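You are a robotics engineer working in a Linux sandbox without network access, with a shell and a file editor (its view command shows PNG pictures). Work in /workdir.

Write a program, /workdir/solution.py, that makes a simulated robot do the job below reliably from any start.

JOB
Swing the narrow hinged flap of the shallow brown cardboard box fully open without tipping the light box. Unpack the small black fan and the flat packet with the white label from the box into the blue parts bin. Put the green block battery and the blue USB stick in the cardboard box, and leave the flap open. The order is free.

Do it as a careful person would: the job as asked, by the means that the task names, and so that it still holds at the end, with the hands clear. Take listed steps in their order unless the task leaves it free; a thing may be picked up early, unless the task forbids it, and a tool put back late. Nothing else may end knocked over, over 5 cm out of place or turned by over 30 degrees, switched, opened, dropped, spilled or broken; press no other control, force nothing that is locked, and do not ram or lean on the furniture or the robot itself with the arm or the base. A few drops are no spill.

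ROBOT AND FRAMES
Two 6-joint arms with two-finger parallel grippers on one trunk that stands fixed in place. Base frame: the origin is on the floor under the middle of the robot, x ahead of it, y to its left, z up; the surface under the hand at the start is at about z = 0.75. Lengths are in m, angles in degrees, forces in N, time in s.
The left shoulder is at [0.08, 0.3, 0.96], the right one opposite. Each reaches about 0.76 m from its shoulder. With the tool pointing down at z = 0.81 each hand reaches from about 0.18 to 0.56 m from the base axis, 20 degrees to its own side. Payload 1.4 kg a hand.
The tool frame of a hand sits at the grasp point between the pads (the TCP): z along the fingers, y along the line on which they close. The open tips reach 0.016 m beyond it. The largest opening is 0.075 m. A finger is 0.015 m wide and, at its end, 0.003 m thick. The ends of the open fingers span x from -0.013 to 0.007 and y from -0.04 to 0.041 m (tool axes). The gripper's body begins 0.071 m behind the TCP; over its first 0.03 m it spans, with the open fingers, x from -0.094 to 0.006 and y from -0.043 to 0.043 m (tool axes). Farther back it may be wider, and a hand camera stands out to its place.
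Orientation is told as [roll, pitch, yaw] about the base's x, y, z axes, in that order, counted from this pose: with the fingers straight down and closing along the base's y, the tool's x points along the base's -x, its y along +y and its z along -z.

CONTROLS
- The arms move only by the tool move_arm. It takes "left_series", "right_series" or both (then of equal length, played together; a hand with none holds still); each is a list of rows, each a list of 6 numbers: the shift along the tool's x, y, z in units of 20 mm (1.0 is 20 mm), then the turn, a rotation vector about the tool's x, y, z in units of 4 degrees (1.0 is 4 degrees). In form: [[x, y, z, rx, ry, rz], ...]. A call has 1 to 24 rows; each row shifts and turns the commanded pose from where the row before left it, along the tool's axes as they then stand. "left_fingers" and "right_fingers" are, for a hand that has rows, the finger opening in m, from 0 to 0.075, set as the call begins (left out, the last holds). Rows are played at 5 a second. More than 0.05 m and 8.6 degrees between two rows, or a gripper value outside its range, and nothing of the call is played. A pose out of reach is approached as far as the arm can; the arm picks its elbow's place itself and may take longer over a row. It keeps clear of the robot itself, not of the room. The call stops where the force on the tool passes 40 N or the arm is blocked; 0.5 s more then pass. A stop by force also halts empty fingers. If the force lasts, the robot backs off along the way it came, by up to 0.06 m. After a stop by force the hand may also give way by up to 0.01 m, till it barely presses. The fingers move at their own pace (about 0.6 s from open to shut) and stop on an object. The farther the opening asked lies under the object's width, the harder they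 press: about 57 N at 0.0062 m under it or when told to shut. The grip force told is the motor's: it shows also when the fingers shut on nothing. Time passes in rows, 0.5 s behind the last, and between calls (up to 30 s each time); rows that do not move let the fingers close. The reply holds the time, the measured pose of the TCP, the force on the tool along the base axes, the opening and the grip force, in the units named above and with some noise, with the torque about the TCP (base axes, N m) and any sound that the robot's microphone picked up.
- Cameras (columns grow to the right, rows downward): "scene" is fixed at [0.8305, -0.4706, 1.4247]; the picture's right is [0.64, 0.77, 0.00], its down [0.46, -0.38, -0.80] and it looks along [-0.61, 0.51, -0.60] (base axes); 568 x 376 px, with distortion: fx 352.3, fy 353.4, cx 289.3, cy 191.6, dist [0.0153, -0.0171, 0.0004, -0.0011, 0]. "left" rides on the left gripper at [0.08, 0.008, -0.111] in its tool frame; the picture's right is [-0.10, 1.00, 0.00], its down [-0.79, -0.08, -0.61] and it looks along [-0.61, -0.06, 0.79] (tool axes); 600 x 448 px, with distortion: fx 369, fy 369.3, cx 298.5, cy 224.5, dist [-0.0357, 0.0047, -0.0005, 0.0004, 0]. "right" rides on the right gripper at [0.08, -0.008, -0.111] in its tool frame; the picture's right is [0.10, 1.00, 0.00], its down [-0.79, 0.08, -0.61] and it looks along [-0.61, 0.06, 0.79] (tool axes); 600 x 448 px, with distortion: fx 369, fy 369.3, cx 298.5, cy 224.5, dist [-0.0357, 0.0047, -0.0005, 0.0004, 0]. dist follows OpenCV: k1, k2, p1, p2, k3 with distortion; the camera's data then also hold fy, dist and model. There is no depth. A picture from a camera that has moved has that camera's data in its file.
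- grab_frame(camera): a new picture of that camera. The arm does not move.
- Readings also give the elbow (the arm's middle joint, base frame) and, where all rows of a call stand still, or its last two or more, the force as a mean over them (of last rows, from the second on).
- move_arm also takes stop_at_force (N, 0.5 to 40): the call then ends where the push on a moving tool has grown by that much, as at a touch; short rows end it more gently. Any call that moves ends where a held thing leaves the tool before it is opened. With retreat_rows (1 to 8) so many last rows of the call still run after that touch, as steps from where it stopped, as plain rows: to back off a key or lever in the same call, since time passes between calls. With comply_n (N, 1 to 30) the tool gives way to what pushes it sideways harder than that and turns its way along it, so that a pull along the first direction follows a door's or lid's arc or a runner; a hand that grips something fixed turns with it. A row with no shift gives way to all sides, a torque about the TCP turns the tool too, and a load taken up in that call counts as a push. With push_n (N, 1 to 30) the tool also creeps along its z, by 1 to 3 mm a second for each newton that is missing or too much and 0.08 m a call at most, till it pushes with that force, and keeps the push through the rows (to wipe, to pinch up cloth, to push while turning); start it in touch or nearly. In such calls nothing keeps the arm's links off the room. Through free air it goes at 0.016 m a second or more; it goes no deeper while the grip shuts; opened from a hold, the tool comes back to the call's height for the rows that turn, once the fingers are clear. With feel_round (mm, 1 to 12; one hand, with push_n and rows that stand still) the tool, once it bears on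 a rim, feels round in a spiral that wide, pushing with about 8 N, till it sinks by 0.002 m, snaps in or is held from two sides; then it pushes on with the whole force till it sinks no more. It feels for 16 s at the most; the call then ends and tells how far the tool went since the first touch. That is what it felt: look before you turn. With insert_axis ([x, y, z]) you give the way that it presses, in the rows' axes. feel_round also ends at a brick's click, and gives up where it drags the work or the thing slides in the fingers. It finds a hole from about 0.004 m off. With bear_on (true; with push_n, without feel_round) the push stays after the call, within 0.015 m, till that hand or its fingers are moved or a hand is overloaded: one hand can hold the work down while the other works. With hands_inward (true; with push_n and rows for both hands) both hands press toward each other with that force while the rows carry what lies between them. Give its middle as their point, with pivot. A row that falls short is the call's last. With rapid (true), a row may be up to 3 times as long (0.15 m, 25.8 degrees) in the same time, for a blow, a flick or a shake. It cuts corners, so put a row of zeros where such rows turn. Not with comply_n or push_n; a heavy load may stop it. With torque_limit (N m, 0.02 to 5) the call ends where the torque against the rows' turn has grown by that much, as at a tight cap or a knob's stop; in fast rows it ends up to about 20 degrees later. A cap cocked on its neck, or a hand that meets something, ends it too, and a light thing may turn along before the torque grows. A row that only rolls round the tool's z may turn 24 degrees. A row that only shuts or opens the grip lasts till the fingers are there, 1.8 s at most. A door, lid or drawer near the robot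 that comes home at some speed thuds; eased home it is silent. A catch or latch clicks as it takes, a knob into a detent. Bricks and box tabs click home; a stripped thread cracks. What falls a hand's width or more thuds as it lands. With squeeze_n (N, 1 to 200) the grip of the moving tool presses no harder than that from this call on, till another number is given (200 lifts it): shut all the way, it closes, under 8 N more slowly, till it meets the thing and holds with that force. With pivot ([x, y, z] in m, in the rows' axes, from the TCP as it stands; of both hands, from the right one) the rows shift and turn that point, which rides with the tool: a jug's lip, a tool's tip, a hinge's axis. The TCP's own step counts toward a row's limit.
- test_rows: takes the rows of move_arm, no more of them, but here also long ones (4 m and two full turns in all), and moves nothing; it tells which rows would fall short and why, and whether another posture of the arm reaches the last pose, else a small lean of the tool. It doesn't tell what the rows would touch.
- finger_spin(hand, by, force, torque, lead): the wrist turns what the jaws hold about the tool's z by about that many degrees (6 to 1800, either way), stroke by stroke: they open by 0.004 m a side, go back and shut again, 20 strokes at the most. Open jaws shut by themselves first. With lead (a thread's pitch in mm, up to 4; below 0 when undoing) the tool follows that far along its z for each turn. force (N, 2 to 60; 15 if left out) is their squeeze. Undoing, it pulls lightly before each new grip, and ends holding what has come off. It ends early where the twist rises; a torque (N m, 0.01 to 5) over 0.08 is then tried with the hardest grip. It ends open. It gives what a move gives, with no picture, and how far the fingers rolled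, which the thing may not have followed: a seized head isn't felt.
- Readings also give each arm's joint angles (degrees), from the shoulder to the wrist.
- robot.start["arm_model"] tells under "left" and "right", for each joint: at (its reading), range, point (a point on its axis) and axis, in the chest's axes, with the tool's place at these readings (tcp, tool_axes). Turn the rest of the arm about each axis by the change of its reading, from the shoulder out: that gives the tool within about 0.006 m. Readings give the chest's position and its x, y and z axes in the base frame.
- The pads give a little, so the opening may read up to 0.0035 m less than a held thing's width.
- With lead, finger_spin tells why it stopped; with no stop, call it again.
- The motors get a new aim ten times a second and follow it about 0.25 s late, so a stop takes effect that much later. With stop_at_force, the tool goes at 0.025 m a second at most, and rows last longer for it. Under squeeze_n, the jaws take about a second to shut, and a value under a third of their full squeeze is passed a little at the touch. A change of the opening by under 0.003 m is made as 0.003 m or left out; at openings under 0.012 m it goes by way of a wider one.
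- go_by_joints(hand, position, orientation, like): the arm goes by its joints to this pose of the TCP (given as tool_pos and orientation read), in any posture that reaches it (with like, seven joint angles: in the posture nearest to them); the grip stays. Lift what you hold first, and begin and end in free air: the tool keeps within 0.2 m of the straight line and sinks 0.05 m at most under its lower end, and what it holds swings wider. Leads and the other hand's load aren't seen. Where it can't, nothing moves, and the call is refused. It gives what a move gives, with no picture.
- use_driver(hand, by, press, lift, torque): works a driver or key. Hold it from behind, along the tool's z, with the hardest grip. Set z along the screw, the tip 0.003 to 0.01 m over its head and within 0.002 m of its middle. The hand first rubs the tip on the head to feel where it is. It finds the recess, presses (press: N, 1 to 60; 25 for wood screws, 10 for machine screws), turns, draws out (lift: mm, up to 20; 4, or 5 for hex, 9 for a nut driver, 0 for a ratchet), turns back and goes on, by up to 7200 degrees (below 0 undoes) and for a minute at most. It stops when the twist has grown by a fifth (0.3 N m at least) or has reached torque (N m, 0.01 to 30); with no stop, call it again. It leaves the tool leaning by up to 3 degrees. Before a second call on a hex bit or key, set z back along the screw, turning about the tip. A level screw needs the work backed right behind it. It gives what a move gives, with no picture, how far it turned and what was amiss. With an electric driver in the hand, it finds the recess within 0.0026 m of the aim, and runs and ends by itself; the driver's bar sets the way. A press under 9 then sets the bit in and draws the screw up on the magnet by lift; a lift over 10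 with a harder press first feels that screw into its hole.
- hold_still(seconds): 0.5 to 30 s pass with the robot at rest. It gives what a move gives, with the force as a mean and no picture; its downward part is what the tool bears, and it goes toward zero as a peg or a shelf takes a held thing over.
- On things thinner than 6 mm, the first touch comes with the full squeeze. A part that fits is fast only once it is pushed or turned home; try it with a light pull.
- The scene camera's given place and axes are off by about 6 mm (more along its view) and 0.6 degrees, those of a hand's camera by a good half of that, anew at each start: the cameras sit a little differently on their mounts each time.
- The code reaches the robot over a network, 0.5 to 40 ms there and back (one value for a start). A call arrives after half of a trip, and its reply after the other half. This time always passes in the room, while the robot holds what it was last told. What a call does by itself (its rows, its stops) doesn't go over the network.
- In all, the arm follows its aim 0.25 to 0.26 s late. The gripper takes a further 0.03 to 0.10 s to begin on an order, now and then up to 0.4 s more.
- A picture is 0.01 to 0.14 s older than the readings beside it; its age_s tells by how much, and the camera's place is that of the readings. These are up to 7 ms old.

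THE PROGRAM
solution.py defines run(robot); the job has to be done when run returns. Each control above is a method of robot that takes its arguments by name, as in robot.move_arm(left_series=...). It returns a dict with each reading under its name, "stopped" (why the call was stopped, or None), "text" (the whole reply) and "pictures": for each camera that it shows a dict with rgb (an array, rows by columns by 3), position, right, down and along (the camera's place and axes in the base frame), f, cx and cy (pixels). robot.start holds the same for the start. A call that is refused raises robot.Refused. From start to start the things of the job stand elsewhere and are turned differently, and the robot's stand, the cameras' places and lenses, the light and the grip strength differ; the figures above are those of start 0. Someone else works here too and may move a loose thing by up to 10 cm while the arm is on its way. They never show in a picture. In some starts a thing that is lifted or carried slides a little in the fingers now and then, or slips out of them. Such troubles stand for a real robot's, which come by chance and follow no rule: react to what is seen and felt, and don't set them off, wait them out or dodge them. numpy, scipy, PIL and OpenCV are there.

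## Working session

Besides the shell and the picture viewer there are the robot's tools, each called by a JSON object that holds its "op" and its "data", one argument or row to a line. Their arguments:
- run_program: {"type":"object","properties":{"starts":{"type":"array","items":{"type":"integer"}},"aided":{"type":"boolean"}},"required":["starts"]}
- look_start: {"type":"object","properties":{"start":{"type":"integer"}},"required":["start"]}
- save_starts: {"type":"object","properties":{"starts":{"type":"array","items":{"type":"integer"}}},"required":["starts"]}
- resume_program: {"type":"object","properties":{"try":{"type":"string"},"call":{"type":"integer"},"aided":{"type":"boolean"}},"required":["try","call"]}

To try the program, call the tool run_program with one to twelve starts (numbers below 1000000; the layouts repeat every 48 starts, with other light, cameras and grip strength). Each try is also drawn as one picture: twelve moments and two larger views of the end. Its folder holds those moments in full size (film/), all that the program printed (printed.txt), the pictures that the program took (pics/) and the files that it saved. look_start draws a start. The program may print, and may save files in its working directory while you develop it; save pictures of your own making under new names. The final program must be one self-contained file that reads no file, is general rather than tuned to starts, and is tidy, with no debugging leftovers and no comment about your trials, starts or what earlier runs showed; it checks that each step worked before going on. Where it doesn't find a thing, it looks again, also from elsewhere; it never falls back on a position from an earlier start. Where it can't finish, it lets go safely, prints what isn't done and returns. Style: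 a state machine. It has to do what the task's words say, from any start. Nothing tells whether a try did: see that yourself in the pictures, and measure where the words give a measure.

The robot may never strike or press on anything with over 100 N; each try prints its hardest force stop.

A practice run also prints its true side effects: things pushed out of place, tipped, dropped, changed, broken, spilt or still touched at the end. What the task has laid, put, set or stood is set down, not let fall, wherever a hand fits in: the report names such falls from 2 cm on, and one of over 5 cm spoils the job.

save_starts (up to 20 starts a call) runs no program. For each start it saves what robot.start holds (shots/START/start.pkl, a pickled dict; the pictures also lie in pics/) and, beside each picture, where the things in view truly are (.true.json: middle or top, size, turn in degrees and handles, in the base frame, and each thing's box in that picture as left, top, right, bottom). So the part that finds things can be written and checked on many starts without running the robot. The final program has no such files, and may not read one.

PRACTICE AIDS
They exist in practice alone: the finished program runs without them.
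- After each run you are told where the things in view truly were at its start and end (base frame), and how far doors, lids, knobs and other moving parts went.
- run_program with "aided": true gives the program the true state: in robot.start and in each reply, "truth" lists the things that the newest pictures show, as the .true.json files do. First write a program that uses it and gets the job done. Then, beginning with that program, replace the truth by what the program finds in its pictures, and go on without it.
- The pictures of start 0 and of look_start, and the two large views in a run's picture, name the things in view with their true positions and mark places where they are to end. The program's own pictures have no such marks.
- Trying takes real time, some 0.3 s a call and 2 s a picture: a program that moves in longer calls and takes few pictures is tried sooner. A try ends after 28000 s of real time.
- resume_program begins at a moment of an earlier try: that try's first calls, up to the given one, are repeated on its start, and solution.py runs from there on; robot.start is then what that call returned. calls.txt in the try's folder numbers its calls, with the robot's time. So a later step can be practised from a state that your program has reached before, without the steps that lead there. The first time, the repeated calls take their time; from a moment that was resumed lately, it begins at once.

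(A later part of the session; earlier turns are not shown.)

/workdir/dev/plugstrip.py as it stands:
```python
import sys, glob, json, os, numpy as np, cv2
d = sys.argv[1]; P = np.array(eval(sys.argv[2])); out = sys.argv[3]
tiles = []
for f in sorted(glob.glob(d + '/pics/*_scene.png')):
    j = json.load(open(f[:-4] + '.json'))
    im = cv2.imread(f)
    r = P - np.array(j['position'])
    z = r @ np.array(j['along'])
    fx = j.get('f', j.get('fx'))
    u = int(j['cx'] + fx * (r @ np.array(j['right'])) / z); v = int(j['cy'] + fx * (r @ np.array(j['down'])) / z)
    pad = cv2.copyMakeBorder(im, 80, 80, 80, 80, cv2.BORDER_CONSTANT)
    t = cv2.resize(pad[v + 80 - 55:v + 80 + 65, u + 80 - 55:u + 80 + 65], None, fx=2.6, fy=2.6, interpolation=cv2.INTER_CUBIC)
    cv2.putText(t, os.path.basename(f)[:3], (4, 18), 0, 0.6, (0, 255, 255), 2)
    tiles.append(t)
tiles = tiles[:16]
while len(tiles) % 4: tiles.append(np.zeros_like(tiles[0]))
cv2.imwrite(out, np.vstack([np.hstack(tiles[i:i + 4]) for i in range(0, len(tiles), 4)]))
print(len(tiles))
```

{"op": "run_program", "data": {
  "starts": [405,407,413,394,272,273],
  "aided": false
}}

```text
start 405: the program ran to its end; ended at 486 s after 193 calls; force stops 0; side effects: none; picture: runs/043_start405/film.png
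truly, at the start (base frame, m): mailer flap middle [0.246, -0.504, 0.784], turned to 190.0 degrees (shut 190.0, open 0.0); spare case fan middle [0.24, -0.476, 0.766], turned -133.0 degrees; blue parts bin middle [0.509, -0.04, 0.812], turned 49.0 degrees; screw packet middle [0.29, -0.438, 0.76], turned -45.0 degrees; block battery middle [0.274, -0.187, 0.774], turned 65.0 degrees; open mailer box top [0.276, -0.453, 0.754], turned -135.0 degrees; usb stick middle [0.407, -0.285, 0.754], turned -64.0 degrees; usb plug middle [0.185, -0.585, 0.754], turned 160.0 degrees; open desktop computer middle [0.041, -0.605, 0.919], turned 154.0 degrees; open mailer box middle [0.276, -0.453, 0.765], turned -133.0 degrees; usb lead middle [0.348, -0.543, 0.768]; grey network lead middle [0.333, -0.611, 0.755]; memory module middle [-0.01, -0.602, 1.001], turned 154.0 degrees; grey network lead middle [0.342, -0.635, 0.756]; grey network lead middle [0.336, -0.669, 0.757]; hard drive middle [-0.062, -0.515, 1.009], turned 154.0 degrees
truly, at the end (base frame, m): mailer flap middle [0.226, -0.534, 0.771], turned to 1.8 degrees (shut 190.0, open 0.0); spare case fan middle [0.552, -0.076, 0.766], turned -40.0 degrees; blue parts bin middle [0.509, -0.04, 0.812], turned 49.0 degrees; screw packet middle [0.449, 0.012, 0.76], turned 50.0 degrees; block battery middle [0.296, -0.468, 0.778], turned 163.0 degrees; open mailer box top [0.288, -0.457, 0.754], turned -138.0 degrees; usb stick middle [0.248, -0.429, 0.758], turned -136.0 degrees; open mailer box middle [0.288, -0.457, 0.765], turned -136.0 degrees; usb lead middle [0.313, -0.578, 0.762]; grey network lead middle [0.333, -0.611, 0.755]; usb plug middle [0.145, -0.581, 0.758], turned 140.0 degrees; open desktop computer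 middle [0.041, -0.605, 0.919], turned 154.0 degrees; grey network lead middle [0.342, -0.635, 0.756]; far usb plug middle [0.475, -0.503, 0.754], turned 31.0 degrees; memory module middle [0.474, -0.361, 0.752], turned -43.0 degrees; grey network lead middle [0.336, -0.669, 0.757]
truly, parts that move: mailer flap turns from 190 (shut) to 0 (open) degrees: 190 at the start, -0 to 190 on the way, 1.8 at the end; dock erase button slides from 0 (shut) to 2 (open) mm: -0 at the start, -0 to -0 on the way, -0 at the end; dock test button slides from 0 (shut) to 2 (open) mm: -0 at the start, -0 to -0 on the way, -0 at the end; dock clone button slides from 0 (shut) to 2 (open) mm: -0 at the start, -0 to -0 on the way, -0 at the end; label print button slides from 0 (shut) to 2 (open) mm: -0 at the start, -0 to -0 on the way, -0 at the end
done

start 407: the program ran to its end; ended at 499 s after 205 calls; force stops 0; side effects: none; picture: runs/043_start407/film.png
truly, at the start (base frame, m): mailer flap middle [0.246, -0.504, 0.784], turned to 190.0 degrees (shut 190.0, open 0.0); spare case fan middle [0.24, -0.476, 0.766], turned -133.0 degrees; blue parts bin middle [0.525, -0.036, 0.812], turned -59.0 degrees; screw packet middle [0.29, -0.438, 0.76], turned -45.0 degrees; block battery middle [0.292, -0.163, 0.774], turned 42.0 degrees; open mailer box top [0.276, -0.453, 0.754], turned -135.0 degrees; usb stick middle [0.414, -0.232, 0.754], turned -139.0 degrees; usb plug middle [0.185, -0.585, 0.754], turned 160.0 degrees; open desktop computer middle [0.041, -0.605, 0.919], turned 154.0 degrees; open mailer box middle [0.276, -0.453, 0.765], turned -133.0 degrees; usb lead middle [0.348, -0.543, 0.768]; memory module middle [-0.01, -0.602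, 1.001], turned 154.0 degrees; grey network lead middle [0.333, -0.611, 0.755]; grey network lead middle [0.342, -0.635, 0.756]; grey network lead middle [0.336, -0.669, 0.757]; hard drive middle [-0.062, -0.515, 1.009], turned 154.0 degrees
truly, at the end (base frame, m): mailer flap middle [0.224, -0.534, 0.771], turned to 2.1 degrees (shut 190.0, open 0.0); spare case fan middle [0.47, -0.068, 0.766], turned -150.0 degrees; blue parts bin middle [0.525, -0.036, 0.812], turned -59.0 degrees; screw packet middle [0.571, -0.044, 0.76], turned -148.0 degrees; block battery middle [0.24, -0.413, 0.778], turned 165.0 degrees; open mailer box top [0.284, -0.455, 0.754], turned -137.0 degrees; usb stick middle [0.302, -0.455, 0.758], turned 47.0 degrees; open mailer box middle [0.284, -0.455, 0.765], turned -135.0 degrees; usb lead middle [0.313, -0.579, 0.762]; grey network lead middle [0.333, -0.611, 0.755]; usb plug middle [0.146, -0.579, 0.758], turned 137.0 degrees; open desktop computer middle [0.041, -0.605, 0.919], turned 154.0 degrees; grey network lead middle [0.342, -0.635, 0.756]; far usb plug middle [0.474, -0.504, 0.754], turned 34.0 degrees; memory module middle [0.474, -0.361, 0.752], turned -43.0 degrees; grey network lead middle [0.336, -0.669, 0.757]
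truly, parts that move: mailer flap turns from 190 (shut) to 0 (open) degrees: 190 at the start, -0 to 190 on the way, 2.1 at the end; dock erase button slides from 0 (shut) to 2 (open) mm: -0 at the start, -0 to -0 on the way, -0 at the end; dock test button slides from 0 (shut) to 2 (open) mm: -0 at the start, -0 to -0 on the way, -0 at the end; dock clone button slides from 0 (shut) to 2 (open) mm: -0 at the start, -0 to -0 on the way, -0 at the end
fan: the right hand was stopped: stopped in row 7 (right hand): the held thing left the tool; the commanded pose is now the measured one
done

start 413: the program ran to its end; ended at 443 s after 189 calls; force stops 0; side effects: none; picture: runs/043_start413/film.png
truly, at the start (base frame, m): mailer flap middle [0.246, -0.504, 0.784], turned to 190.0 degrees (shut 190.0, open 0.0); spare case fan middle [0.24, -0.476, 0.766], turned -133.0 degrees; blue parts bin middle [0.518, -0.042, 0.812], turned -119.0 degrees; screw packet middle [0.29, -0.438, 0.76], turned -45.0 degrees; block battery middle [0.297, -0.191, 0.774], turned -153.0 degrees; open mailer box top [0.276, -0.453, 0.754], turned -135.0 degrees; usb stick middle [0.415, -0.289, 0.754], turned 133.0 degrees; usb plug middle [0.185, -0.585, 0.754], turned 160.0 degrees; open desktop computer middle [0.041, -0.605, 0.919], turned 154.0 degrees; open mailer box middle [0.276, -0.453, 0.765], turned -133.0 degrees; usb lead middle [0.348, -0.543, 0.768]; grey network lead middle [0.333, -0.611, 0.755]; grey network lead middle [0.342, -0.635, 0.756]; grey network lead middle [0.336, -0.669, 0.757]; hard drive middle [-0.062, -0.515, 1.009], turned 154.0 degrees; cable tie middle [0.318, -0.719, 0.752], turned -67.0 degrees
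truly, at the end (base frame, m): mailer flap middle [0.225, -0.533, 0.771], turned to 2.4 degrees (shut 190.0, open 0.0); spare case fan middle [0.465, -0.013, 0.766], turned 150.0 degrees; blue parts bin middle [0.518, -0.042, 0.812], turned -119.0 degrees; screw packet middle [0.542, -0.093, 0.76], turned -28.0 degrees; block battery middle [0.326, -0.497, 0.778], turned 45.0 degrees; open mailer box top [0.286, -0.455, 0.754], turned -138.0 degrees; usb stick middle [0.25, -0.419, 0.758], turned 135.0 degrees; open mailer box middle [0.286, -0.455, 0.765], turned -136.0 degrees; usb lead middle [0.313, -0.578, 0.762]; grey network lead middle [0.333, -0.611, 0.755]; usb plug middle [0.146, -0.579, 0.758], turned 137.0 degrees; open desktop computer middle [0.041, -0.605, 0.919], turned 154.0 degrees; grey network lead middle [0.342, -0.635, 0.756]; far usb plug middle [0.474, -0.503, 0.754], turned 34.0 degrees; memory module middle [0.474, -0.361, 0.752], turned -43.0 degrees; grey network lead middle [0.336, -0.669, 0.757]
truly, parts that move: mailer flap turns from 190 (shut) to 0 (open) degrees: 190 at the start, -0 to 190 on the way, 2.4 at the end; dock erase button slides from 0 (shut) to 2 (open) mm: -0 at the start, -0 to -0 on the way, -0 at the end; dock test button slides from 0 (shut) to 2 (open) mm: -0 at the start, -0 to -0 on the way, -0 at the end; dock clone button slides from 0 (shut) to 2 (open) mm: -0 at the start, -0 to -0 on the way, -0 at the end
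done

start 394: the program ran to its end; ended at 441 s after 184 calls; force stops 0; side effects: none; picture: runs/043_start394/film.png
truly, at the start (base frame, m): mailer flap middle [0.21, -0.469, 0.784], turned to 190.0 degrees (shut 190.0, open 0.0); spare case fan middle [0.204, -0.441, 0.766], turned -133.0 degrees; blue parts bin middle [0.477, -0.069, 0.812], turned -27.0 degrees; screw packet middle [0.255, -0.403, 0.76], turned -45.0 degrees; block battery middle [0.334, -0.319, 0.774], turned 65.0 degrees; open mailer box top [0.24, -0.417, 0.754], turned -135.0 degrees; usb stick middle [0.313, -0.226, 0.754], turned -121.0 degrees; cable tie middle [0.283, -0.684, 0.752], turned -67.0 degrees; monitor power cord middle [0.283, -0.805, 0.764]; grey network lead middle [0.322, -0.686, 0.755]; grey network lead middle [0.3, -0.634, 0.757]; grey network lead middle [0.306, -0.6, 0.756]; grey network lead middle [0.298, -0.576, 0.755]; usb plug middle [0.15, -0.549, 0.754], turned 160.0 degrees; computer power cord middle [0.407, -0.687, 0.772]; video lead middle [0.028, -0.782, 0.794]
truly, at the end (base frame, m): mailer flap middle [0.2, -0.492, 0.771], turned to 2.7 degrees (shut 190.0, open 0.0); spare case fan middle [0.448, -0.125, 0.766], turned -117.0 degrees; blue parts bin middle [0.477, -0.069, 0.812], turned -27.0 degrees; screw packet middle [0.471, -0.017, 0.76], turned -116.0 degrees; block battery middle [0.286, -0.44, 0.778], turned -140.0 degrees; open mailer box top [0.269, -0.42, 0.754], turned -143.0 degrees; usb stick middle [0.233, -0.408, 0.758], turned -112.0 degrees; open mailer box middle [0.269, -0.42, 0.765], turned -141.0 degrees; usb lead middle [0.283, -0.542, 0.762]; grey network lead middle [0.298, -0.576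, 0.755]; grey network lead middle [0.306, -0.6, 0.756]; far usb plug middle [0.444, -0.465, 0.754], turned 35.0 degrees; usb plug middle [0.118, -0.549, 0.757], turned 140.0 degrees; grey network lead middle [0.3, -0.634, 0.757]; open desktop computer middle [0.006, -0.569, 0.919], turned 154.0 degrees; memory module middle [0.439, -0.325, 0.752], turned -43.0 degrees
truly, parts that move: mailer flap turns from 190 (shut) to 0 (open) degrees: 190 at the start, -0 to 190 on the way, 2.7 at the end; dock erase button slides from 0 (shut) to 2 (open) mm: -0 at the start, -0 to -0 on the way, -0 at the end; dock test button slides from 0 (shut) to 2 (open) mm: -0 at the start, -0 to -0 on the way, -0 at the end; dock clone button slides from 0 (shut) to 2 (open) mm: -0 at the start, -0 to -0 on the way, -0 at the end
done

start 272: the program ran to its end; ended at 557 s after 210 calls; force stops 0; side effects: none; picture: runs/043_start272/film.png
truly, at the start (base frame, m): mailer flap middle [0.53, -0.233, 0.784], turned to 190.0 degrees (shut 190.0, open 0.0); spare case fan middle [0.506, -0.217, 0.766], turned -88.0 degrees; blue parts bin middle [0.428, 0.178, 0.812], turned 176.0 degrees; screw packet middle [0.515, -0.155, 0.76], turned 0.0 degrees; block battery middle [0.312, 0.072, 0.774], turned -95.0 degrees; open mailer box top [0.515, -0.175, 0.754], turned -90.0 degrees; usb stick middle [0.467, 0.003, 0.754], turned -59.0 degrees; open desktop computer middle [0.457, -0.448, 0.919], turned -161.0 degrees; usb plug middle [0.544, -0.333, 0.754], turned -155.0 degrees; hard drive middle [0.32, -0.458, 1.009], turned -161.0 degrees; open mailer box middle [0.515, -0.175, 0.765], turned -88.0 degrees; cross screwdriver middle [0.585,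 0.245, 0.765], turned -86.0 degrees; usb lead middle [0.63, -0.188, 0.768]; hard drive middle [0.642, 0.405, 0.76], turned -89.0 degrees; keyboard and mouse receiver middle [0.631, -0.411, 1.039], turned -161.0 degrees; grey network lead middle [0.668, -0.246, 0.755]
truly, at the end (base frame, m): mailer flap middle [0.532, -0.273, 0.77], turned to 0.2 degrees (shut 190.0, open 0.0); spare case fan middle [0.424, 0.118, 0.766], turned 175.0 degrees; blue parts bin middle [0.428, 0.178, 0.812], turned 176.0 degrees; screw packet middle [0.431, 0.223, 0.76], turned 177.0 degrees; block battery middle [0.515, -0.182, 0.778], turned -148.0 degrees; open mailer box top [0.515, -0.175, 0.754], turned -90.0 degrees; usb stick middle [0.452, -0.173, 0.758], turned 92.0 degrees; hard drive middle [0.32, -0.458, 1.009], turned -161.0 degrees; open desktop computer middle [0.457, -0.448, 0.919], turned -161.0 degrees; open mailer box middle [0.515, -0.175, 0.765], turned -88.0 degrees; usb plug middle [0.513, -0.36, 0.758], turned 179.0 degrees; keyboard and mouse receiver middle [0.631, -0.411, 1.039], turned -161.0 degrees; usb lead middle [0.625, -0.237, 0.762]; cross screwdriver middle [0.585, 0.245, 0.765], turned -86.0 degrees; hard drive middle [0.642, 0.405, 0.76], turned -89.0 degrees; grey network lead middle [0.668, -0.246, 0.755]
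truly, parts that move: mailer flap turns from 190 (shut) to 0 (open) degrees: 190 at the start, -0 to 190 on the way, 0.2 at the end; dock erase button slides from 0 (shut) to 2 (open) mm: -0 at the start, -0 to -0 on the way, -0 at the end; dock test button slides from 0 (shut) to 2 (open) mm: -0 at the start, -0 to -0 on the way, -0 at the end
done

start 273: the program ran to its end; ended at 507 s after 207 calls; force stops 0; side effects: none; picture: runs/043_start273/film.png
truly, at the start (base frame, m): mailer flap middle [0.58, -0.183, 0.784], turned to 190.0 degrees (shut 190.0, open 0.0); spare case fan middle [0.556, -0.167, 0.766], turned -88.0 degrees; blue parts bin middle [0.457, 0.314, 0.812], turned -120.0 degrees; screw packet middle [0.565, -0.105, 0.76], turned 0.0 degrees; block battery middle [0.411, 0.083, 0.774], turned -14.0 degrees; open mailer box top [0.565, -0.125, 0.754], turned -90.0 degrees; usb stick middle [0.49, 0.031, 0.754], turned -146.0 degrees; disc tray middle [0.354, -0.411, 0.844], slid to 0.0 (shut 0.0, open 0.09); open desktop computer middle [0.507, -0.398, 0.919], turned -161.0 degrees; hard drive middle [0.37, -0.408, 1.009], turned -161.0 degrees; memory module middle [0.468, -0.432, 1.001], turned -161.0 degrees; usb plug middle [0.594, -0.283, 0.754], turned -155.0 degrees; open mailer box middle [0.565, -0.125, 0.765], turned -88.0 degrees; keyboard and mouse receiver middle [0.681, -0.361, 1.039], turned -161.0 degrees; usb lead middle [0.68, -0.138, 0.768]; cross screwdriver middle [0.635, 0.295, 0.765], turned -86.0 degrees
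truly, at the end (base frame, m): mailer flap middle [0.583, -0.224, 0.77], turned to 1.1 degrees (shut 190.0, open 0.0); spare case fan middle [0.403, 0.345, 0.766], turned -121.0 degrees; blue parts bin middle [0.457, 0.314, 0.812], turned -120.0 degrees; screw packet middle [0.455, 0.315, 0.76], turned 62.0 degrees; block battery middle [0.503, -0.131, 0.778], turned -117.0 degrees; open mailer box top [0.565, -0.126, 0.754], turned -89.0 degrees; usb stick middle [0.587, -0.147, 0.758], turned -118.0 degrees; hard drive middle [0.37, -0.408, 1.009], turned -161.0 degrees; disc tray middle [0.354, -0.411, 0.844], slid to 0.0 (shut 0.0, open 0.09); disc eject button middle [0.304, -0.429, 0.855], slid to -0.0 (shut 0.0, open 0.002); memory module middle [0.468, -0.432, 1.001], turned -161.0 degrees; open desktop computer middle [0.507, -0.398, 0.919], turned -161.0 degrees; usb plug middle [0.564, -0.31, 0.758], turned 179.0 degrees; open mailer box middle [0.565, -0.126, 0.765], turned -87.0 degrees; keyboard and mouse receiver middle [0.681, -0.361, 1.039], turned -161.0 degrees; usb lead middle [0.677, -0.186, 0.762]
truly, parts that move: mailer flap turns from 190 (shut) to 0 (open) degrees: 190 at the start, -0 to 190 on the way, 1.1 at the end; disc tray slides from 0 (shut) to 90 (open) mm: 0 at the start, 0 to 0 on the way, 0 at the end; dock clone button slides from 0 (shut) to 2 (open) mm: -0 at the start, -0 to -0 on the way, -0 at the end; disc eject button slides from 0 (shut) to 2 (open) mm: -0 at the start, -0 to -0 on the way, -0 at the end
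done
```

View /workdir/runs/043_start407/film.png

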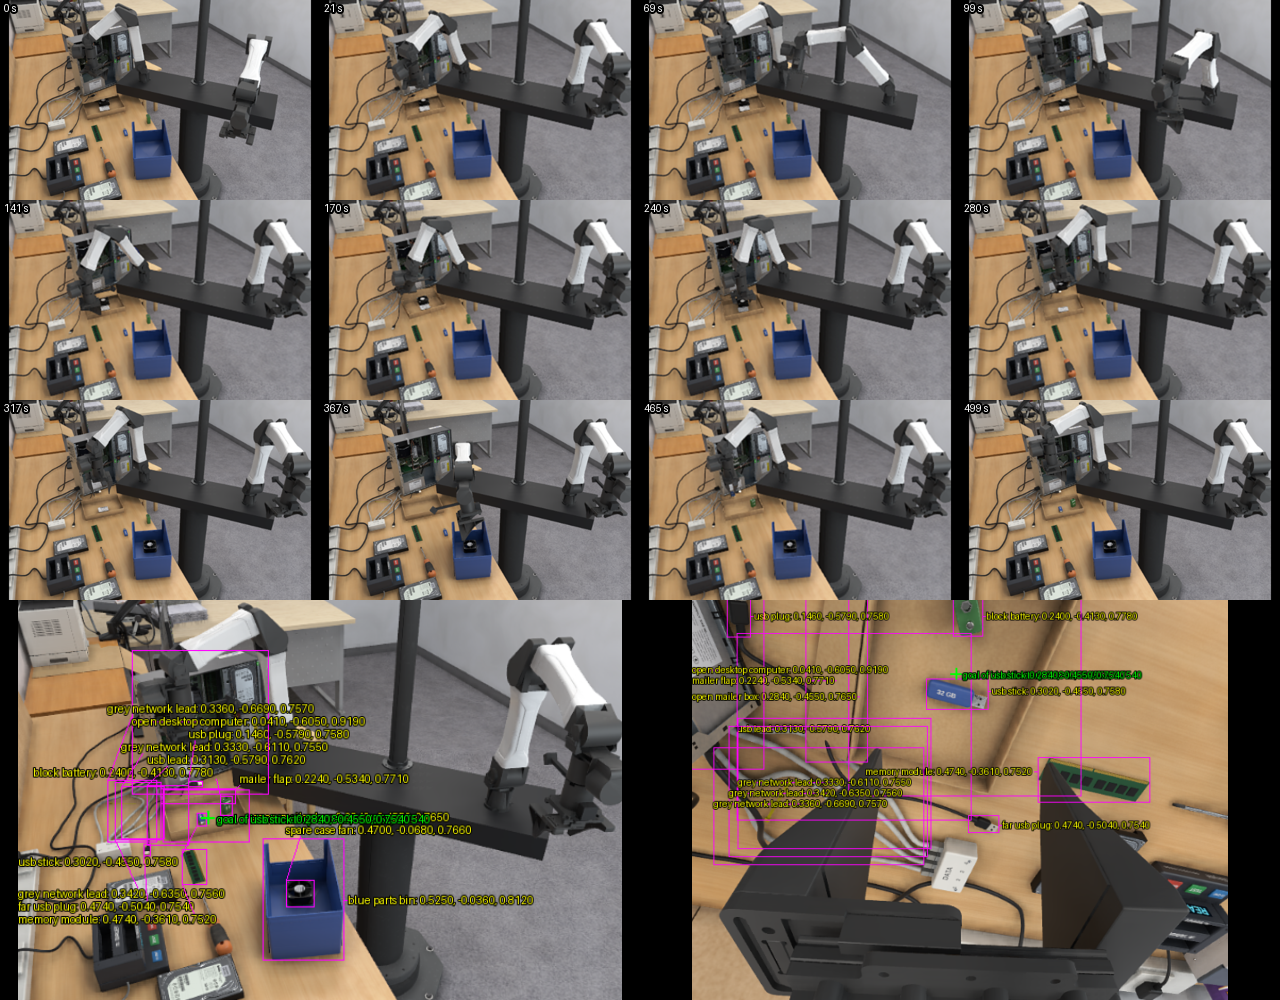

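{"op": "run_program", "data": {
  "starts": [275,276,277,278,288,299],
  "aided": false
}}

```text
start 275: the program ran to its end; ended at 646 s after 234 calls; force stops 0; side effects: none; picture: runs/044_start275/film.png
truly, at the start (base frame, m): mailer flap middle [0.53, -0.233, 0.784], turned to 190.0 degrees (shut 190.0, open 0.0); spare case fan middle [0.506, -0.217, 0.766], turned -88.0 degrees; blue parts bin middle [0.415, 0.246, 0.812], turned 16.0 degrees; screw packet middle [0.515, -0.155, 0.76], turned 0.0 degrees; block battery middle [0.422, -0.029, 0.774], turned 38.0 degrees; open mailer box top [0.515, -0.175, 0.754], turned -90.0 degrees; usb stick middle [0.476, -0.005, 0.754], turned -96.0 degrees; open desktop computer middle [0.457, -0.448, 0.919], turned -161.0 degrees; usb plug middle [0.544, -0.333, 0.754], turned -155.0 degrees; open mailer box middle [0.515, -0.175, 0.765], turned -88.0 degrees; cross screwdriver middle [0.585, 0.245, 0.765], turned -86.0 degrees; usb lead middle [0.63, -0.188, 0.768]; hard drive middle [0.642, 0.405, 0.76], turned -89.0 degrees; grey network lead middle [0.668, -0.246, 0.755]; grey network lead middle [0.691, -0.258, 0.756]; dock clone button middle [0.709, 0.315, 0.777], slid to -0.0 (shut 0.0, open 0.002)
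truly, at the end (base frame, m): mailer flap middle [0.532, -0.273, 0.77], turned to 0.2 degrees (shut 190.0, open 0.0); spare case fan middle [0.397, 0.306, 0.766], turned 15.0 degrees; blue parts bin middle [0.415, 0.246, 0.812], turned 16.0 degrees; screw packet middle [0.423, 0.219, 0.76], turned -74.0 degrees; block battery middle [0.558, -0.175, 0.778], turned 122.0 degrees; open mailer box top [0.515, -0.175, 0.754], turned -90.0 degrees; usb stick middle [0.468, -0.171, 0.758], turned 92.0 degrees; open desktop computer middle [0.457, -0.448, 0.919], turned -161.0 degrees; open mailer box middle [0.515, -0.175, 0.765], turned -88.0 degrees; usb lead middle [0.627, -0.237, 0.762]; cross screwdriver middle [0.585, 0.245, 0.765], turned -86.0 degrees; grey network lead middle [0.668, -0.246, 0.755]; hard drive middle [0.642, 0.405, 0.76], turned -89.0 degrees; hard drive middle [0.643, 0.534, 0.76], turned -91.0 degrees; grey network lead middle [0.691, -0.258, 0.756]
truly, parts that move: mailer flap turns from 190 (shut) to 0 (open) degrees: 190 at the start, -0 to 190 on the way, 0.2 at the end; dock clone button slides from 0 (shut) to 2 (open) mm: -0 at the start, -0 to -0 on the way, -0 at the end; dock erase button slides from 0 (shut) to 2 (open) mm: -0 at the start, -0 to -0 on the way, -0 at the end; dock test button slides from 0 (shut) to 2 (open) mm: -0 at the start, -0 to -0 on the way, -0 at the end
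done

start 276: the program ran to its end; ended at 549 s after 205 calls; force stops 0; side effects: none; picture: runs/044_start276/film.png
truly, at the start (base frame, m): mailer flap middle [0.48, -0.233, 0.784], turned to 190.0 degrees (shut 190.0, open 0.0); spare case fan middle [0.456, -0.217, 0.766], turned -88.0 degrees; blue parts bin middle [0.396, 0.263, 0.812], turned -178.0 degrees; screw packet middle [0.465, -0.155, 0.76], turned 0.0 degrees; block battery middle [0.328, 0.019, 0.774], turned 138.0 degrees; open mailer box top [0.465, -0.175, 0.754], turned -90.0 degrees; usb stick middle [0.46, 0.032, 0.754], turned -9.0 degrees; open desktop computer middle [0.407, -0.448, 0.919], turned -161.0 degrees; usb plug middle [0.494, -0.333, 0.754], turned -155.0 degrees; cross screwdriver middle [0.535, 0.245, 0.765], turned -86.0 degrees; open mailer box middle [0.465, -0.175, 0.765], turned -88.0 degrees; memory module middle [0.368, -0.482, 1.001], turned -161.0 degrees; hard drive middle [0.27, -0.458, 1.009], turned -161.0 degrees; usb lead middle [0.58, -0.188, 0.768]; hard drive middle [0.592, 0.405, 0.76], turned -89.0 degrees; grey network lead middle [0.618, -0.246, 0.755]
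truly, at the end (base frame, m): mailer flap middle [0.482, -0.273, 0.77], turned to 0.5 degrees (shut 190.0, open 0.0); spare case fan middle [0.391, 0.322, 0.766], turned 91.0 degrees; blue parts bin middle [0.396, 0.263, 0.812], turned -178.0 degrees; screw packet middle [0.394, 0.203, 0.76], turned -178.0 degrees; block battery middle [0.506, -0.177, 0.778], turned 92.0 degrees; open mailer box top [0.465, -0.175, 0.754], turned -90.0 degrees; usb stick middle [0.425, -0.176, 0.758], turned 32.0 degrees; hard drive middle [0.27, -0.458, 1.009], turned -161.0 degrees; open desktop computer middle [0.407, -0.448, 0.919], turned -161.0 degrees; memory module middle [0.368, -0.482, 1.001], turned -161.0 degrees; open mailer box middle [0.465, -0.175, 0.765], turned -88.0 degrees; usb plug middle [0.464, -0.361, 0.757], turned -179.0 degrees; usb lead middle [0.575, -0.237, 0.762]; grey network lead middle [0.618, -0.246, 0.755]; cross screwdriver middle [0.535, 0.245, 0.765], turned -86.0 degrees; hard drive middle [0.592, 0.405, 0.76], turned -89.0 degrees
truly, parts that move: mailer flap turns from 190 (shut) to 0 (open) degrees: 190 at the start, 0.3 to 190 on the way, 0.5 at the end; dock erase button slides from 0 (shut) to 2 (open) mm: -0 at the start, -0 to -0 on the way, -0 at the end; dock clone button slides from 0 (shut) to 2 (open) mm: -0 at the start, -0 to -0 on the way, -0 at the end; dock test button slides from 0 (shut) to 2 (open) mm: -0 at the start, -0 to -0 on the way, -0 at the end
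done

start 277: the program ran to its end; ended at 554 s after 204 calls; force stops 0; side effects: none; picture: runs/044_start277/film.png
truly, at the start (base frame, m): mailer flap middle [0.58, -0.183, 0.784], turned to 190.0 degrees (shut 190.0, open 0.0); spare case fan middle [0.556, -0.167, 0.766], turned -88.0 degrees; blue parts bin middle [0.456, 0.313, 0.812], turned 112.0 degrees; screw packet middle [0.565, -0.105, 0.76], turned 0.0 degrees; block battery middle [0.467, 0.012, 0.774], turned -40.0 degrees; open mailer box top [0.565, -0.125, 0.754], turned -90.0 degrees; usb stick middle [0.485, 0.072, 0.754], turned -48.0 degrees; open desktop computer middle [0.507, -0.398, 0.919], turned -161.0 degrees; hard drive middle [0.37, -0.408, 1.009], turned -161.0 degrees; usb plug middle [0.594, -0.283, 0.754], turned -155.0 degrees; cross screwdriver middle [0.635, 0.295, 0.765], turned -86.0 degrees; open mailer box middle [0.565, -0.125, 0.765], turned -88.0 degrees; keyboard and mouse receiver middle [0.681, -0.361, 1.039], turned -161.0 degrees; usb lead middle [0.68, -0.138, 0.768]; memory module middle [0.64, 0.081, 0.752], turned 2.0 degrees; grey network lead middle [0.718, -0.196, 0.755]
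truly, at the end (base frame, m): mailer flap middle [0.586, -0.225, 0.771], turned to 1.8 degrees (shut 190.0, open 0.0); spare case fan middle [0.4, 0.29, 0.766], turned -70.0 degrees; blue parts bin middle [0.456, 0.313, 0.812], turned 112.0 degrees; screw packet middle [0.481, 0.321, 0.76], turned -70.0 degrees; block battery middle [0.508, -0.131, 0.778], turned -87.0 degrees; open mailer box top [0.568, -0.127, 0.754], turned -89.0 degrees; usb stick middle [0.566, -0.122, 0.758], turned 93.0 degrees; hard drive middle [0.37, -0.408, 1.009], turned -161.0 degrees; disc tray middle [0.354, -0.411, 0.844], slid to 0.0 (shut 0.0, open 0.09); memory module middle [0.468, -0.432, 1.001], turned -161.0 degrees; open desktop computer middle [0.507, -0.398, 0.919], turned -161.0 degrees; usb plug middle [0.564, -0.309, 0.758], turned 178.0 degrees; open mailer box middle [0.568, -0.127, 0.765], turned -87.0 degrees; keyboard and mouse receiver middle [0.681, -0.361, 1.039], turned -161.0 degrees; usb lead middle [0.677, -0.186, 0.762]; cross screwdriver middle [0.635, 0.295, 0.765], turned -86.0 degrees
truly, parts that move: mailer flap turns from 190 (shut) to 0 (open) degrees: 190 at the start, -0 to 190 on the way, 1.8 at the end; dock erase button slides from 0 (shut) to 2 (open) mm: -0 at the start, -0 to -0 on the way, -0 at the end; dock test button slides from 0 (shut) to 2 (open) mm: -0 at the start, -0 to -0 on the way, -0 at the end; dock clone button slides from 0 (shut) to 2 (open) mm: -0 at the start, -0 to -0 on the way, -0 at the end; disc tray slides from 0 (shut) to 90 (open) mm: 0 at the start, 0 to 0 on the way, 0 at the end
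done

start 278: the program ran to its end; ended at 570 s after 201 calls; force stops 0; side effects: none; picture: runs/044_start278/film.png
truly, at the start (base frame, m): mailer flap middle [0.58, -0.183, 0.784], turned to 190.0 degrees (shut 190.0, open 0.0); spare case fan middle [0.556, -0.167, 0.766], turned -88.0 degrees; blue parts bin middle [0.484, 0.346, 0.812], turned 7.0 degrees; screw packet middle [0.565, -0.105, 0.76], turned 0.0 degrees; block battery middle [0.441, 0.047, 0.774], turned -43.0 degrees; open mailer box top [0.565, -0.125, 0.754], turned -90.0 degrees; usb stick middle [0.534, 0.144, 0.754], turned -101.0 degrees; open desktop computer middle [0.507, -0.398, 0.919], turned -161.0 degrees; hard drive middle [0.37, -0.408, 1.009], turned -161.0 degrees; usb plug middle [0.594, -0.283, 0.754], turned -155.0 degrees; open mailer box middle [0.565, -0.125, 0.765], turned -88.0 degrees; letter q key middle [0.472, -0.553, 0.77], slid to -0.0 (shut 0.0, open 0.003); letter s key middle [0.451, -0.574, 0.769], slid to -0.0 (shut 0.0, open 0.003); letter w key middle [0.47, -0.571, 0.77], slid to -0.0 (shut 0.0, open 0.003); letter x key middle [0.432, -0.581, 0.768], slid to -0.0 (shut 0.0, open 0.003); letter d key middle [0.449, -0.592, 0.769], slid to -0.0 (shut 0.0, open 0.003)
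truly, at the end (base frame, m): mailer flap middle [0.587, -0.224, 0.771], turned to 1.7 degrees (shut 190.0, open 0.0); spare case fan middle [0.492, 0.287, 0.766], turned 96.0 degrees; blue parts bin middle [0.484, 0.346, 0.812], turned 7.0 degrees; screw packet middle [0.479, 0.393, 0.76], turned -83.0 degrees; block battery middle [0.508, -0.131, 0.778], turned 121.0 degrees; open mailer box top [0.569, -0.126, 0.754], turned -90.0 degrees; usb stick middle [0.565, -0.11, 0.758], turned 121.0 degrees; hard drive middle [0.37, -0.408, 1.009], turned -161.0 degrees; disc tray middle [0.354, -0.411, 0.844], slid to 0.0 (shut 0.0, open 0.09); disc eject button middle [0.304, -0.429, 0.855], slid to -0.0 (shut 0.0, open 0.002); open desktop computer middle [0.507, -0.398, 0.919], turned -161.0 degrees; usb plug middle [0.564, -0.309, 0.758], turned 179.0 degrees; open mailer box middle [0.569, -0.126, 0.765], turned -88.0 degrees; letter q key middle [0.472, -0.553, 0.77], slid to -0.0 (shut 0.0, open 0.003); letter x key middle [0.432, -0.581, 0.768], slid to -0.0 (shut 0.0, open 0.003); letter s key middle [0.451, -0.574, 0.769], slid to -0.0 (shut 0.0, open 0.003)
truly, parts that move: mailer flap turns from 190 (shut) to 0 (open) degrees: 190 at the start, -0 to 190 on the way, 1.7 at the end; letter q key slides from 0 (shut) to 3 (open) mm: -0 at the start, -0 to -0 on the way, -0 at the end; letter s key slides from 0 (shut) to 3 (open) mm: -0 at the start, -0 to -0 on the way, -0 at the end; letter w key slides from 0 (shut) to 3 (open) mm: -0 at the start, -0 to -0 on the way, -0 at the end; letter x key slides from 0 (shut) to 3 (open) mm: -0 at the start, -0 to -0 on the way, -0 at the end; letter d key slides from 0 (shut) to 3 (open) mm: -0 at the start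, -0 to -0 on the way, -0 at the end; dock test button slides from 0 (shut) to 2 (open) mm: -0 at the start, -0 to -0 on the way, -0 at the end; dock clone button slides from 0 (shut) to 2 (open) mm: -0 at the start, -0 to -0 on the way, -0 at the end
done

start 288: the program ran to its end; ended at 499 s after 180 calls; force stops 0; side effects: none; picture: runs/044_start288/film.png
truly, at the start (base frame, m): mailer flap middle [0.43, -0.233, 0.784], turned to 190.0 degrees (shut 190.0, open 0.0); spare case fan middle [0.406, -0.217, 0.766], turned -88.0 degrees; blue parts bin middle [0.298, 0.196, 0.812], turned -133.0 degrees; screw packet middle [0.415, -0.155, 0.76], turned 0.0 degrees; block battery middle [0.235, -0.005, 0.774], turned 28.0 degrees; open mailer box top [0.415, -0.175, 0.754], turned -90.0 degrees; usb stick middle [0.292, 0.001, 0.754], turned -129.0 degrees; cross screwdriver middle [0.485, 0.245, 0.765], turned -86.0 degrees; open desktop computer middle [0.357, -0.448, 0.919], turned -161.0 degrees; usb plug middle [0.444, -0.333, 0.754], turned -155.0 degrees; open mailer box middle [0.415, -0.175, 0.765], turned -88.0 degrees; hard drive middle [0.542, 0.405, 0.76], turned -89.0 degrees; hard drive middle [0.22, -0.458, 1.009], turned -161.0 degrees; dock clone button middle [0.609, 0.315, 0.777], slid to -0.0 (shut 0.0, open 0.002); dock test button middle [0.609, 0.27, 0.777], slid to -0.0 (shut 0.0, open 0.002); dock erase button middle [0.609, 0.225, 0.777], slid to -0.0 (shut 0.0, open 0.002)
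truly, at the end (base frame, m): mailer flap middle [0.432, -0.273, 0.77], turned to 0.2 degrees (shut 190.0, open 0.0); spare case fan middle [0.297, 0.152, 0.766], turned -135.0 degrees; blue parts bin middle [0.298, 0.196, 0.812], turned -133.0 degrees; screw packet middle [0.253, 0.241, 0.76], turned 137.0 degrees; block battery middle [0.43, -0.175, 0.778], turned 122.0 degrees; open mailer box top [0.415, -0.175, 0.754], turned -90.0 degrees; usb stick middle [0.367, -0.171, 0.758], turned 122.0 degrees; open desktop computer middle [0.357, -0.448, 0.919], turned -161.0 degrees; open mailer box middle [0.415, -0.175, 0.765], turned -88.0 degrees; hard drive middle [0.22, -0.458, 1.009], turned -161.0 degrees; usb plug middle [0.415, -0.361, 0.757], turned -178.0 degrees; keyboard and mouse receiver middle [0.531, -0.411, 1.039], turned -161.0 degrees; usb lead middle [0.525, -0.237, 0.762]; grey network lead middle [0.568, -0.246, 0.755]; hard drive middle [0.542, 0.405, 0.76], turned -89.0 degrees; cross screwdriver middle [0.485, 0.245, 0.765], turned -86.0 degrees
truly, parts that move: mailer flap turns from 190 (shut) to 0 (open) degrees: 190 at the start, -0 to 190 on the way, 0.2 at the end; dock clone button slides from 0 (shut) to 2 (open) mm: -0 at the start, -0 to -0 on the way, -0 at the end; dock test button slides from 0 (shut) to 2 (open) mm: -0 at the start, -0 to -0 on the way, -0 at the end; dock erase button slides from 0 (shut) to 2 (open) mm: -0 at the start, -0 to -0 on the way, -0 at the end; label print button slides from 0 (shut) to 2 (open) mm: -0 at the start, -0 to -0 on the way, -0 at the end
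done

start 299: the program ran to its end; ended at 545 s after 210 calls; force stops 0; side effects: none; picture: runs/044_start299/film.png
truly, at the start (base frame, m): mailer flap middle [0.63, -0.133, 0.784], turned to 190.0 degrees (shut 190.0, open 0.0); spare case fan middle [0.606, -0.117, 0.766], turned -88.0 degrees; blue parts bin middle [0.502, 0.279, 0.812], turned -108.0 degrees; screw packet middle [0.615, -0.055, 0.76], turned 0.0 degrees; block battery middle [0.559, 0.06, 0.774], turned 62.0 degrees; open mailer box top [0.615, -0.075, 0.754], turned -90.0 degrees; usb stick middle [0.467, 0.079, 0.754], turned -128.0 degrees; hard drive middle [0.42, -0.358, 1.009], turned -161.0 degrees; open desktop computer middle [0.557, -0.348, 0.919], turned -161.0 degrees; memory module middle [0.518, -0.382, 1.001], turned -161.0 degrees; usb plug middle [0.644, -0.233, 0.754], turned -155.0 degrees; open mailer box middle [0.615, -0.075, 0.765], turned -88.0 degrees; cross screwdriver middle [0.685, 0.345, 0.765], turned -86.0 degrees; memory module middle [0.69, 0.131, 0.752], turned 2.0 degrees; usb lead middle [0.73, -0.088, 0.768]; grey network lead middle [0.768, -0.146, 0.755]
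truly, at the end (base frame, m): mailer flap middle [0.635, -0.177, 0.771], turned to 1.8 degrees (shut 190.0, open 0.0); spare case fan middle [0.457, 0.292, 0.766], turned 160.0 degrees; blue parts bin middle [0.502, 0.279, 0.812], turned -108.0 degrees; screw packet middle [0.538, 0.24, 0.76], turned 72.0 degrees; block battery middle [0.6, -0.083, 0.778], turned 33.0 degrees; open mailer box top [0.615, -0.079, 0.754], turned -88.0 degrees; usb stick middle [0.559, -0.11, 0.758], turned -85.0 degrees; hard drive middle [0.42, -0.358, 1.009], turned -161.0 degrees; disc eject button middle [0.354, -0.379, 0.855], slid to -0.0 (shut 0.0, open 0.002); disc tray middle [0.404, -0.361, 0.844], slid to 0.0 (shut 0.0, open 0.09); memory module middle [0.518, -0.382, 1.001], turned -161.0 degrees; open desktop computer middle [0.557, -0.348, 0.919], turned -161.0 degrees; usb plug middle [0.615, -0.26, 0.757], turned 178.0 degrees; open mailer box middle [0.615, -0.079, 0.765], turned -86.0 degrees; cross screwdriver middle [0.685, 0.345, 0.765], turned -86.0 degrees
truly, parts that move: mailer flap turns from 190 (shut) to 0 (open) degrees: 190 at the start, -0 to 190 on the way, 1.8 at the end; dock erase button slides from 0 (shut) to 2 (open) mm: -0 at the start, -0 to -0 on the way, -0 at the end; dock test button slides from 0 (shut) to 2 (open) mm: -0 at the start, -0 to -0 on the way, -0 at the end; dock clone button slides from 0 (shut) to 2 (open) mm: -0 at the start, -0 to -0 on the way, -0 at the end; disc eject button slides from 0 (shut) to 2 (open) mm: -0 at the start, -0 to -0 on the way, -0 at the end; disc tray slides from 0 (shut) to 90 (open) mm: 0 at the start, 0 to 0 on the way, 0 at the end
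done
```

```bash
cd /workdir && export OMP_NUM_THREADS=1 && md5sum solution.py runs/043_start405/solution.py runs/044_start299/solution.py && python - <<'E'
import numpy as np, cv2, glob
# start: bin(x,y,yaw), fan, packet, box(x,y,yaw), battery, stick
E={405:((.509,-.04,49),(.552,-.076),(.449,.012),(.288,-.457,-136),(.296,-.468),(.248,-.429)),
407:((.525,-.036,-59),(.47,-.068),(.571,-.044),(.284,-.455,-135),(.24,-.413),(.302,-.455)),
413:((.518,-.042,-119),(.465,-.013),(.542,-.093),(.286,-.455,-136),(.326,-.497),(.25,-.419)),
394:((.477,-.069,-27),(.448,-.125),(.471,-.017),(.269,-.42,-141),(.286,-.44),(.233,-.408)),
272:((.428,.178,176),(.424,.118),(.431,.223),(.515,-.175,-88),(.515,-.182),(.452,-.173)),
273:((.457,.314,-120),(.403,.345),(.455,.315),(.565,-.126,-87),(.503,-.131),(.587,-.147)),
275:((.415,.246,16),(.397,.306),(.423,.219),(.515,-.175,-88),(.558,-.175),(.468,-.171)),
276:((.396,.263,-178),(.391,.322),(.394,.203),(.465,-.175,-88),(.506,-.177),(.425,-.176)),
277:((.456,.313,112),(.4,.29),(.481,.321),(.568,-.127,-87),(.508,-.131),(.566,-.122)),
278:((.484,.346,7),(.492,.287),(.479,.393),(.569,-.126,-88),(.508,-.131),(.565,-.11)),
288:((.298,.196,-133),(.297,.152),(.253,.241),(.415,-.175,-88),(.43,-.175),(.367,-.171)),
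299:((.502,.279,-108),(.457,.292),(.538,.24),(.615,-.079,-86),(.6,-.083),(.559,-.11))}
def gap(c,p,size):
    a=np.radians(c[2]+90);d=np.subtract(p,c[:2]);l=np.abs([d@[np.cos(a),np.sin(a)],d@[-np.sin(a),np.cos(a)]]);return (np.array(size)/2-l).min()*1000
for s,(b,f,p,x,ba,st) in E.items(): print(s,'middle inside the nearest wall by mm: fan %.0f packet %.0f battery %.0f stick %.0f'%(gap(b,f,(.235,.148)),gap(b,p,(.235,.148)),gap(x,ba,(.21,.155)),gap(x,st,(.21,.155))))
T=[]
for s in E:
    d=glob.glob('runs/04[34]_start%d'%s)[0];im=cv2.resize(cv2.imread(sorted(glob.glob(d+'/pics/*_scene.png'))[-1]),(500,331));
    f=sorted(glob.glob(d+'/film/*'));im=cv2.imread(d+'/film.png')[400:600,960:1280];im=cv2.resize(im,(512,320),interpolation=cv2.INTER_CUBIC);cv2.putText(im,str(s),(440,24),0,0.8,(0,255,255),2);T.append(im)
cv2.imwrite('/tmp/ends.png',np.vstack([np.hstack(T[i:i+3]) for i in range(0,12,3)]))
E
python dev/plugstrip.py runs/044_start275 "[0.55,-0.29,0.755]" /tmp/plug275.png
```

```text
5631a2dde5e5f9cf101116ee2ff63cd7  solution.py
5631a2dde5e5f9cf101116ee2ff63cd7  runs/043_start405/solution.py
5631a2dde5e5f9cf101116ee2ff63cd7  runs/044_start299/solution.py
405 middle inside the nearest wall by mm: fan 61 packet 38 battery 76 stick 57
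407 middle inside the nearest wall by mm: fan 54 packet 43 battery 44 stick 65
413 middle inside the nearest wall by mm: fan 57 packet 41 battery 47 stick 54
394 middle inside the nearest wall by mm: fan 54 packet 45 battery 77 stick 57
272 middle inside the nearest wall by mm: fan 57 packet 72 battery 71 stick 42
273 middle inside the nearest wall by mm: fan 55 packet 74 battery 43 stick 55
275 middle inside the nearest wall by mm: fan 55 packet 74 battery 62 stick 58
276 middle inside the nearest wall by mm: fan 58 packet 58 battery 64 stick 65
277 middle inside the nearest wall by mm: fan 57 packet 72 battery 45 stick 72
278 middle inside the nearest wall by mm: fan 58 packet 70 battery 44 stick 61
288 middle inside the nearest wall by mm: fan 41 packet 54 battery 77 stick 57
299 middle inside the nearest wall by mm: fan 71 packet 48 battery 75 stick 47
16
```

View /tmp/ends.png

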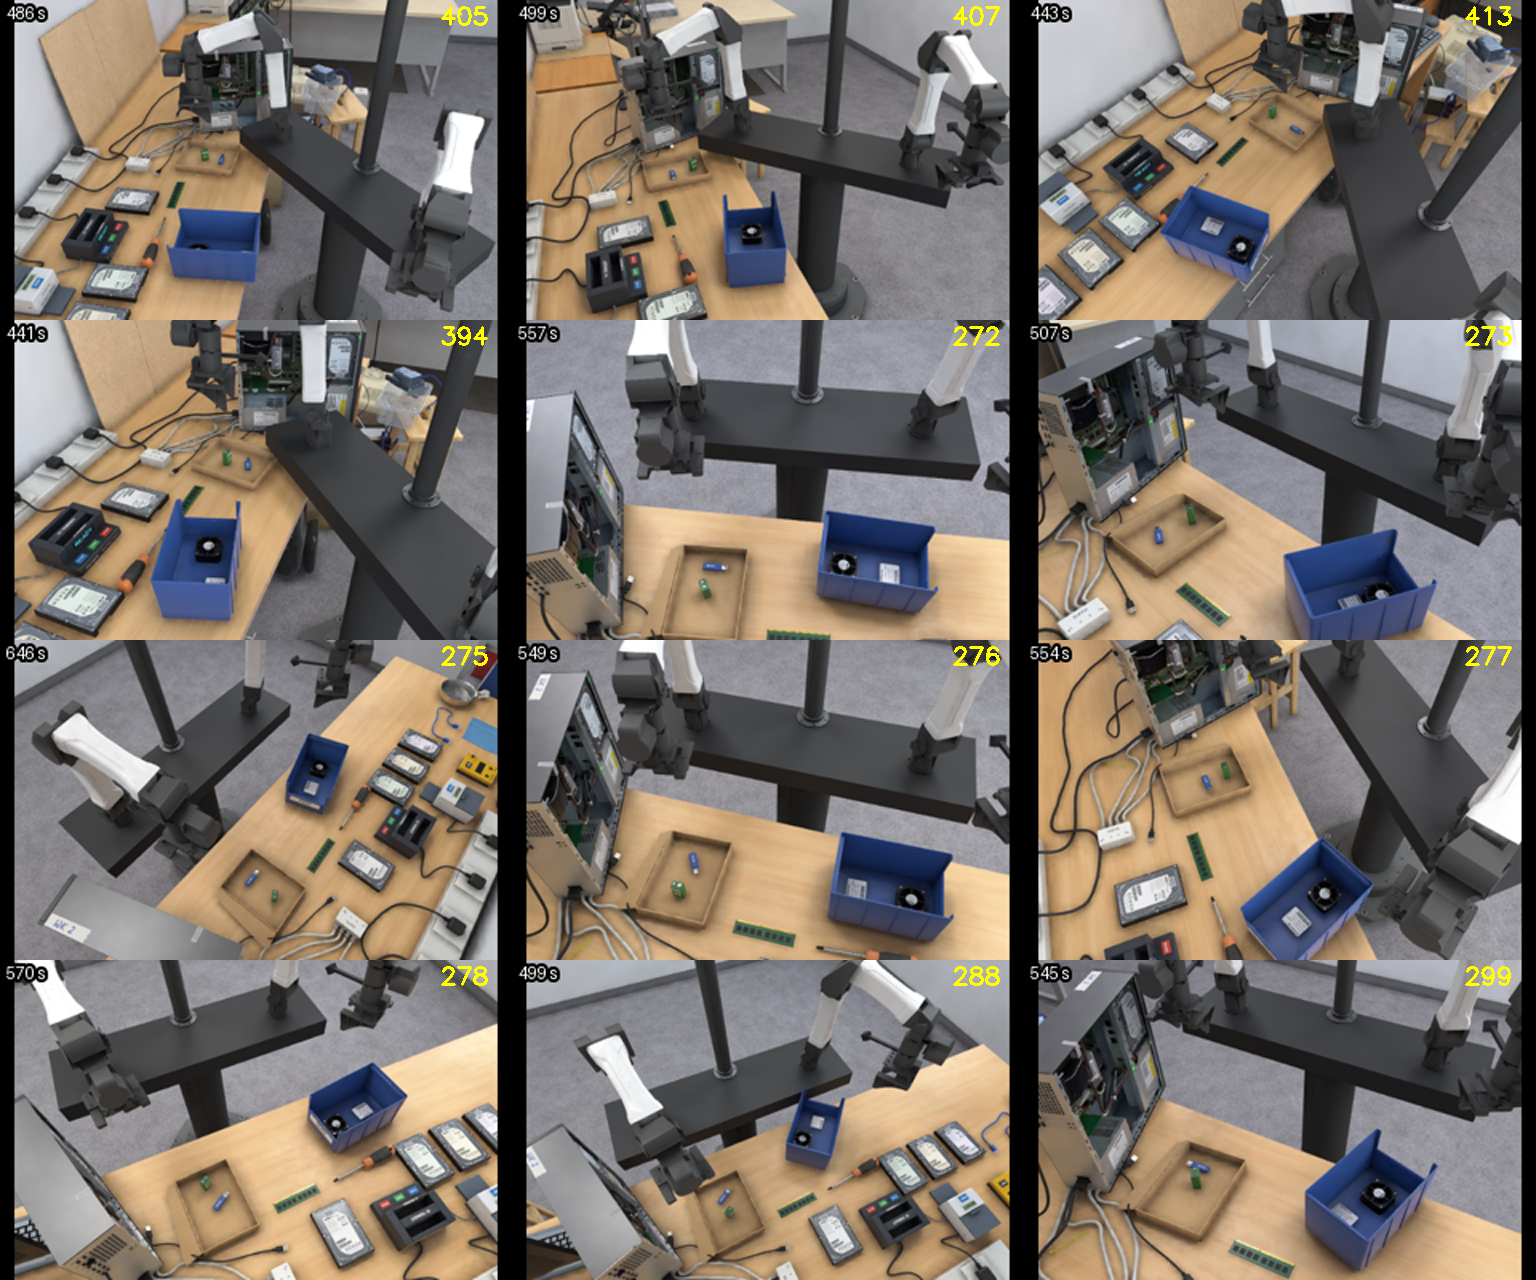

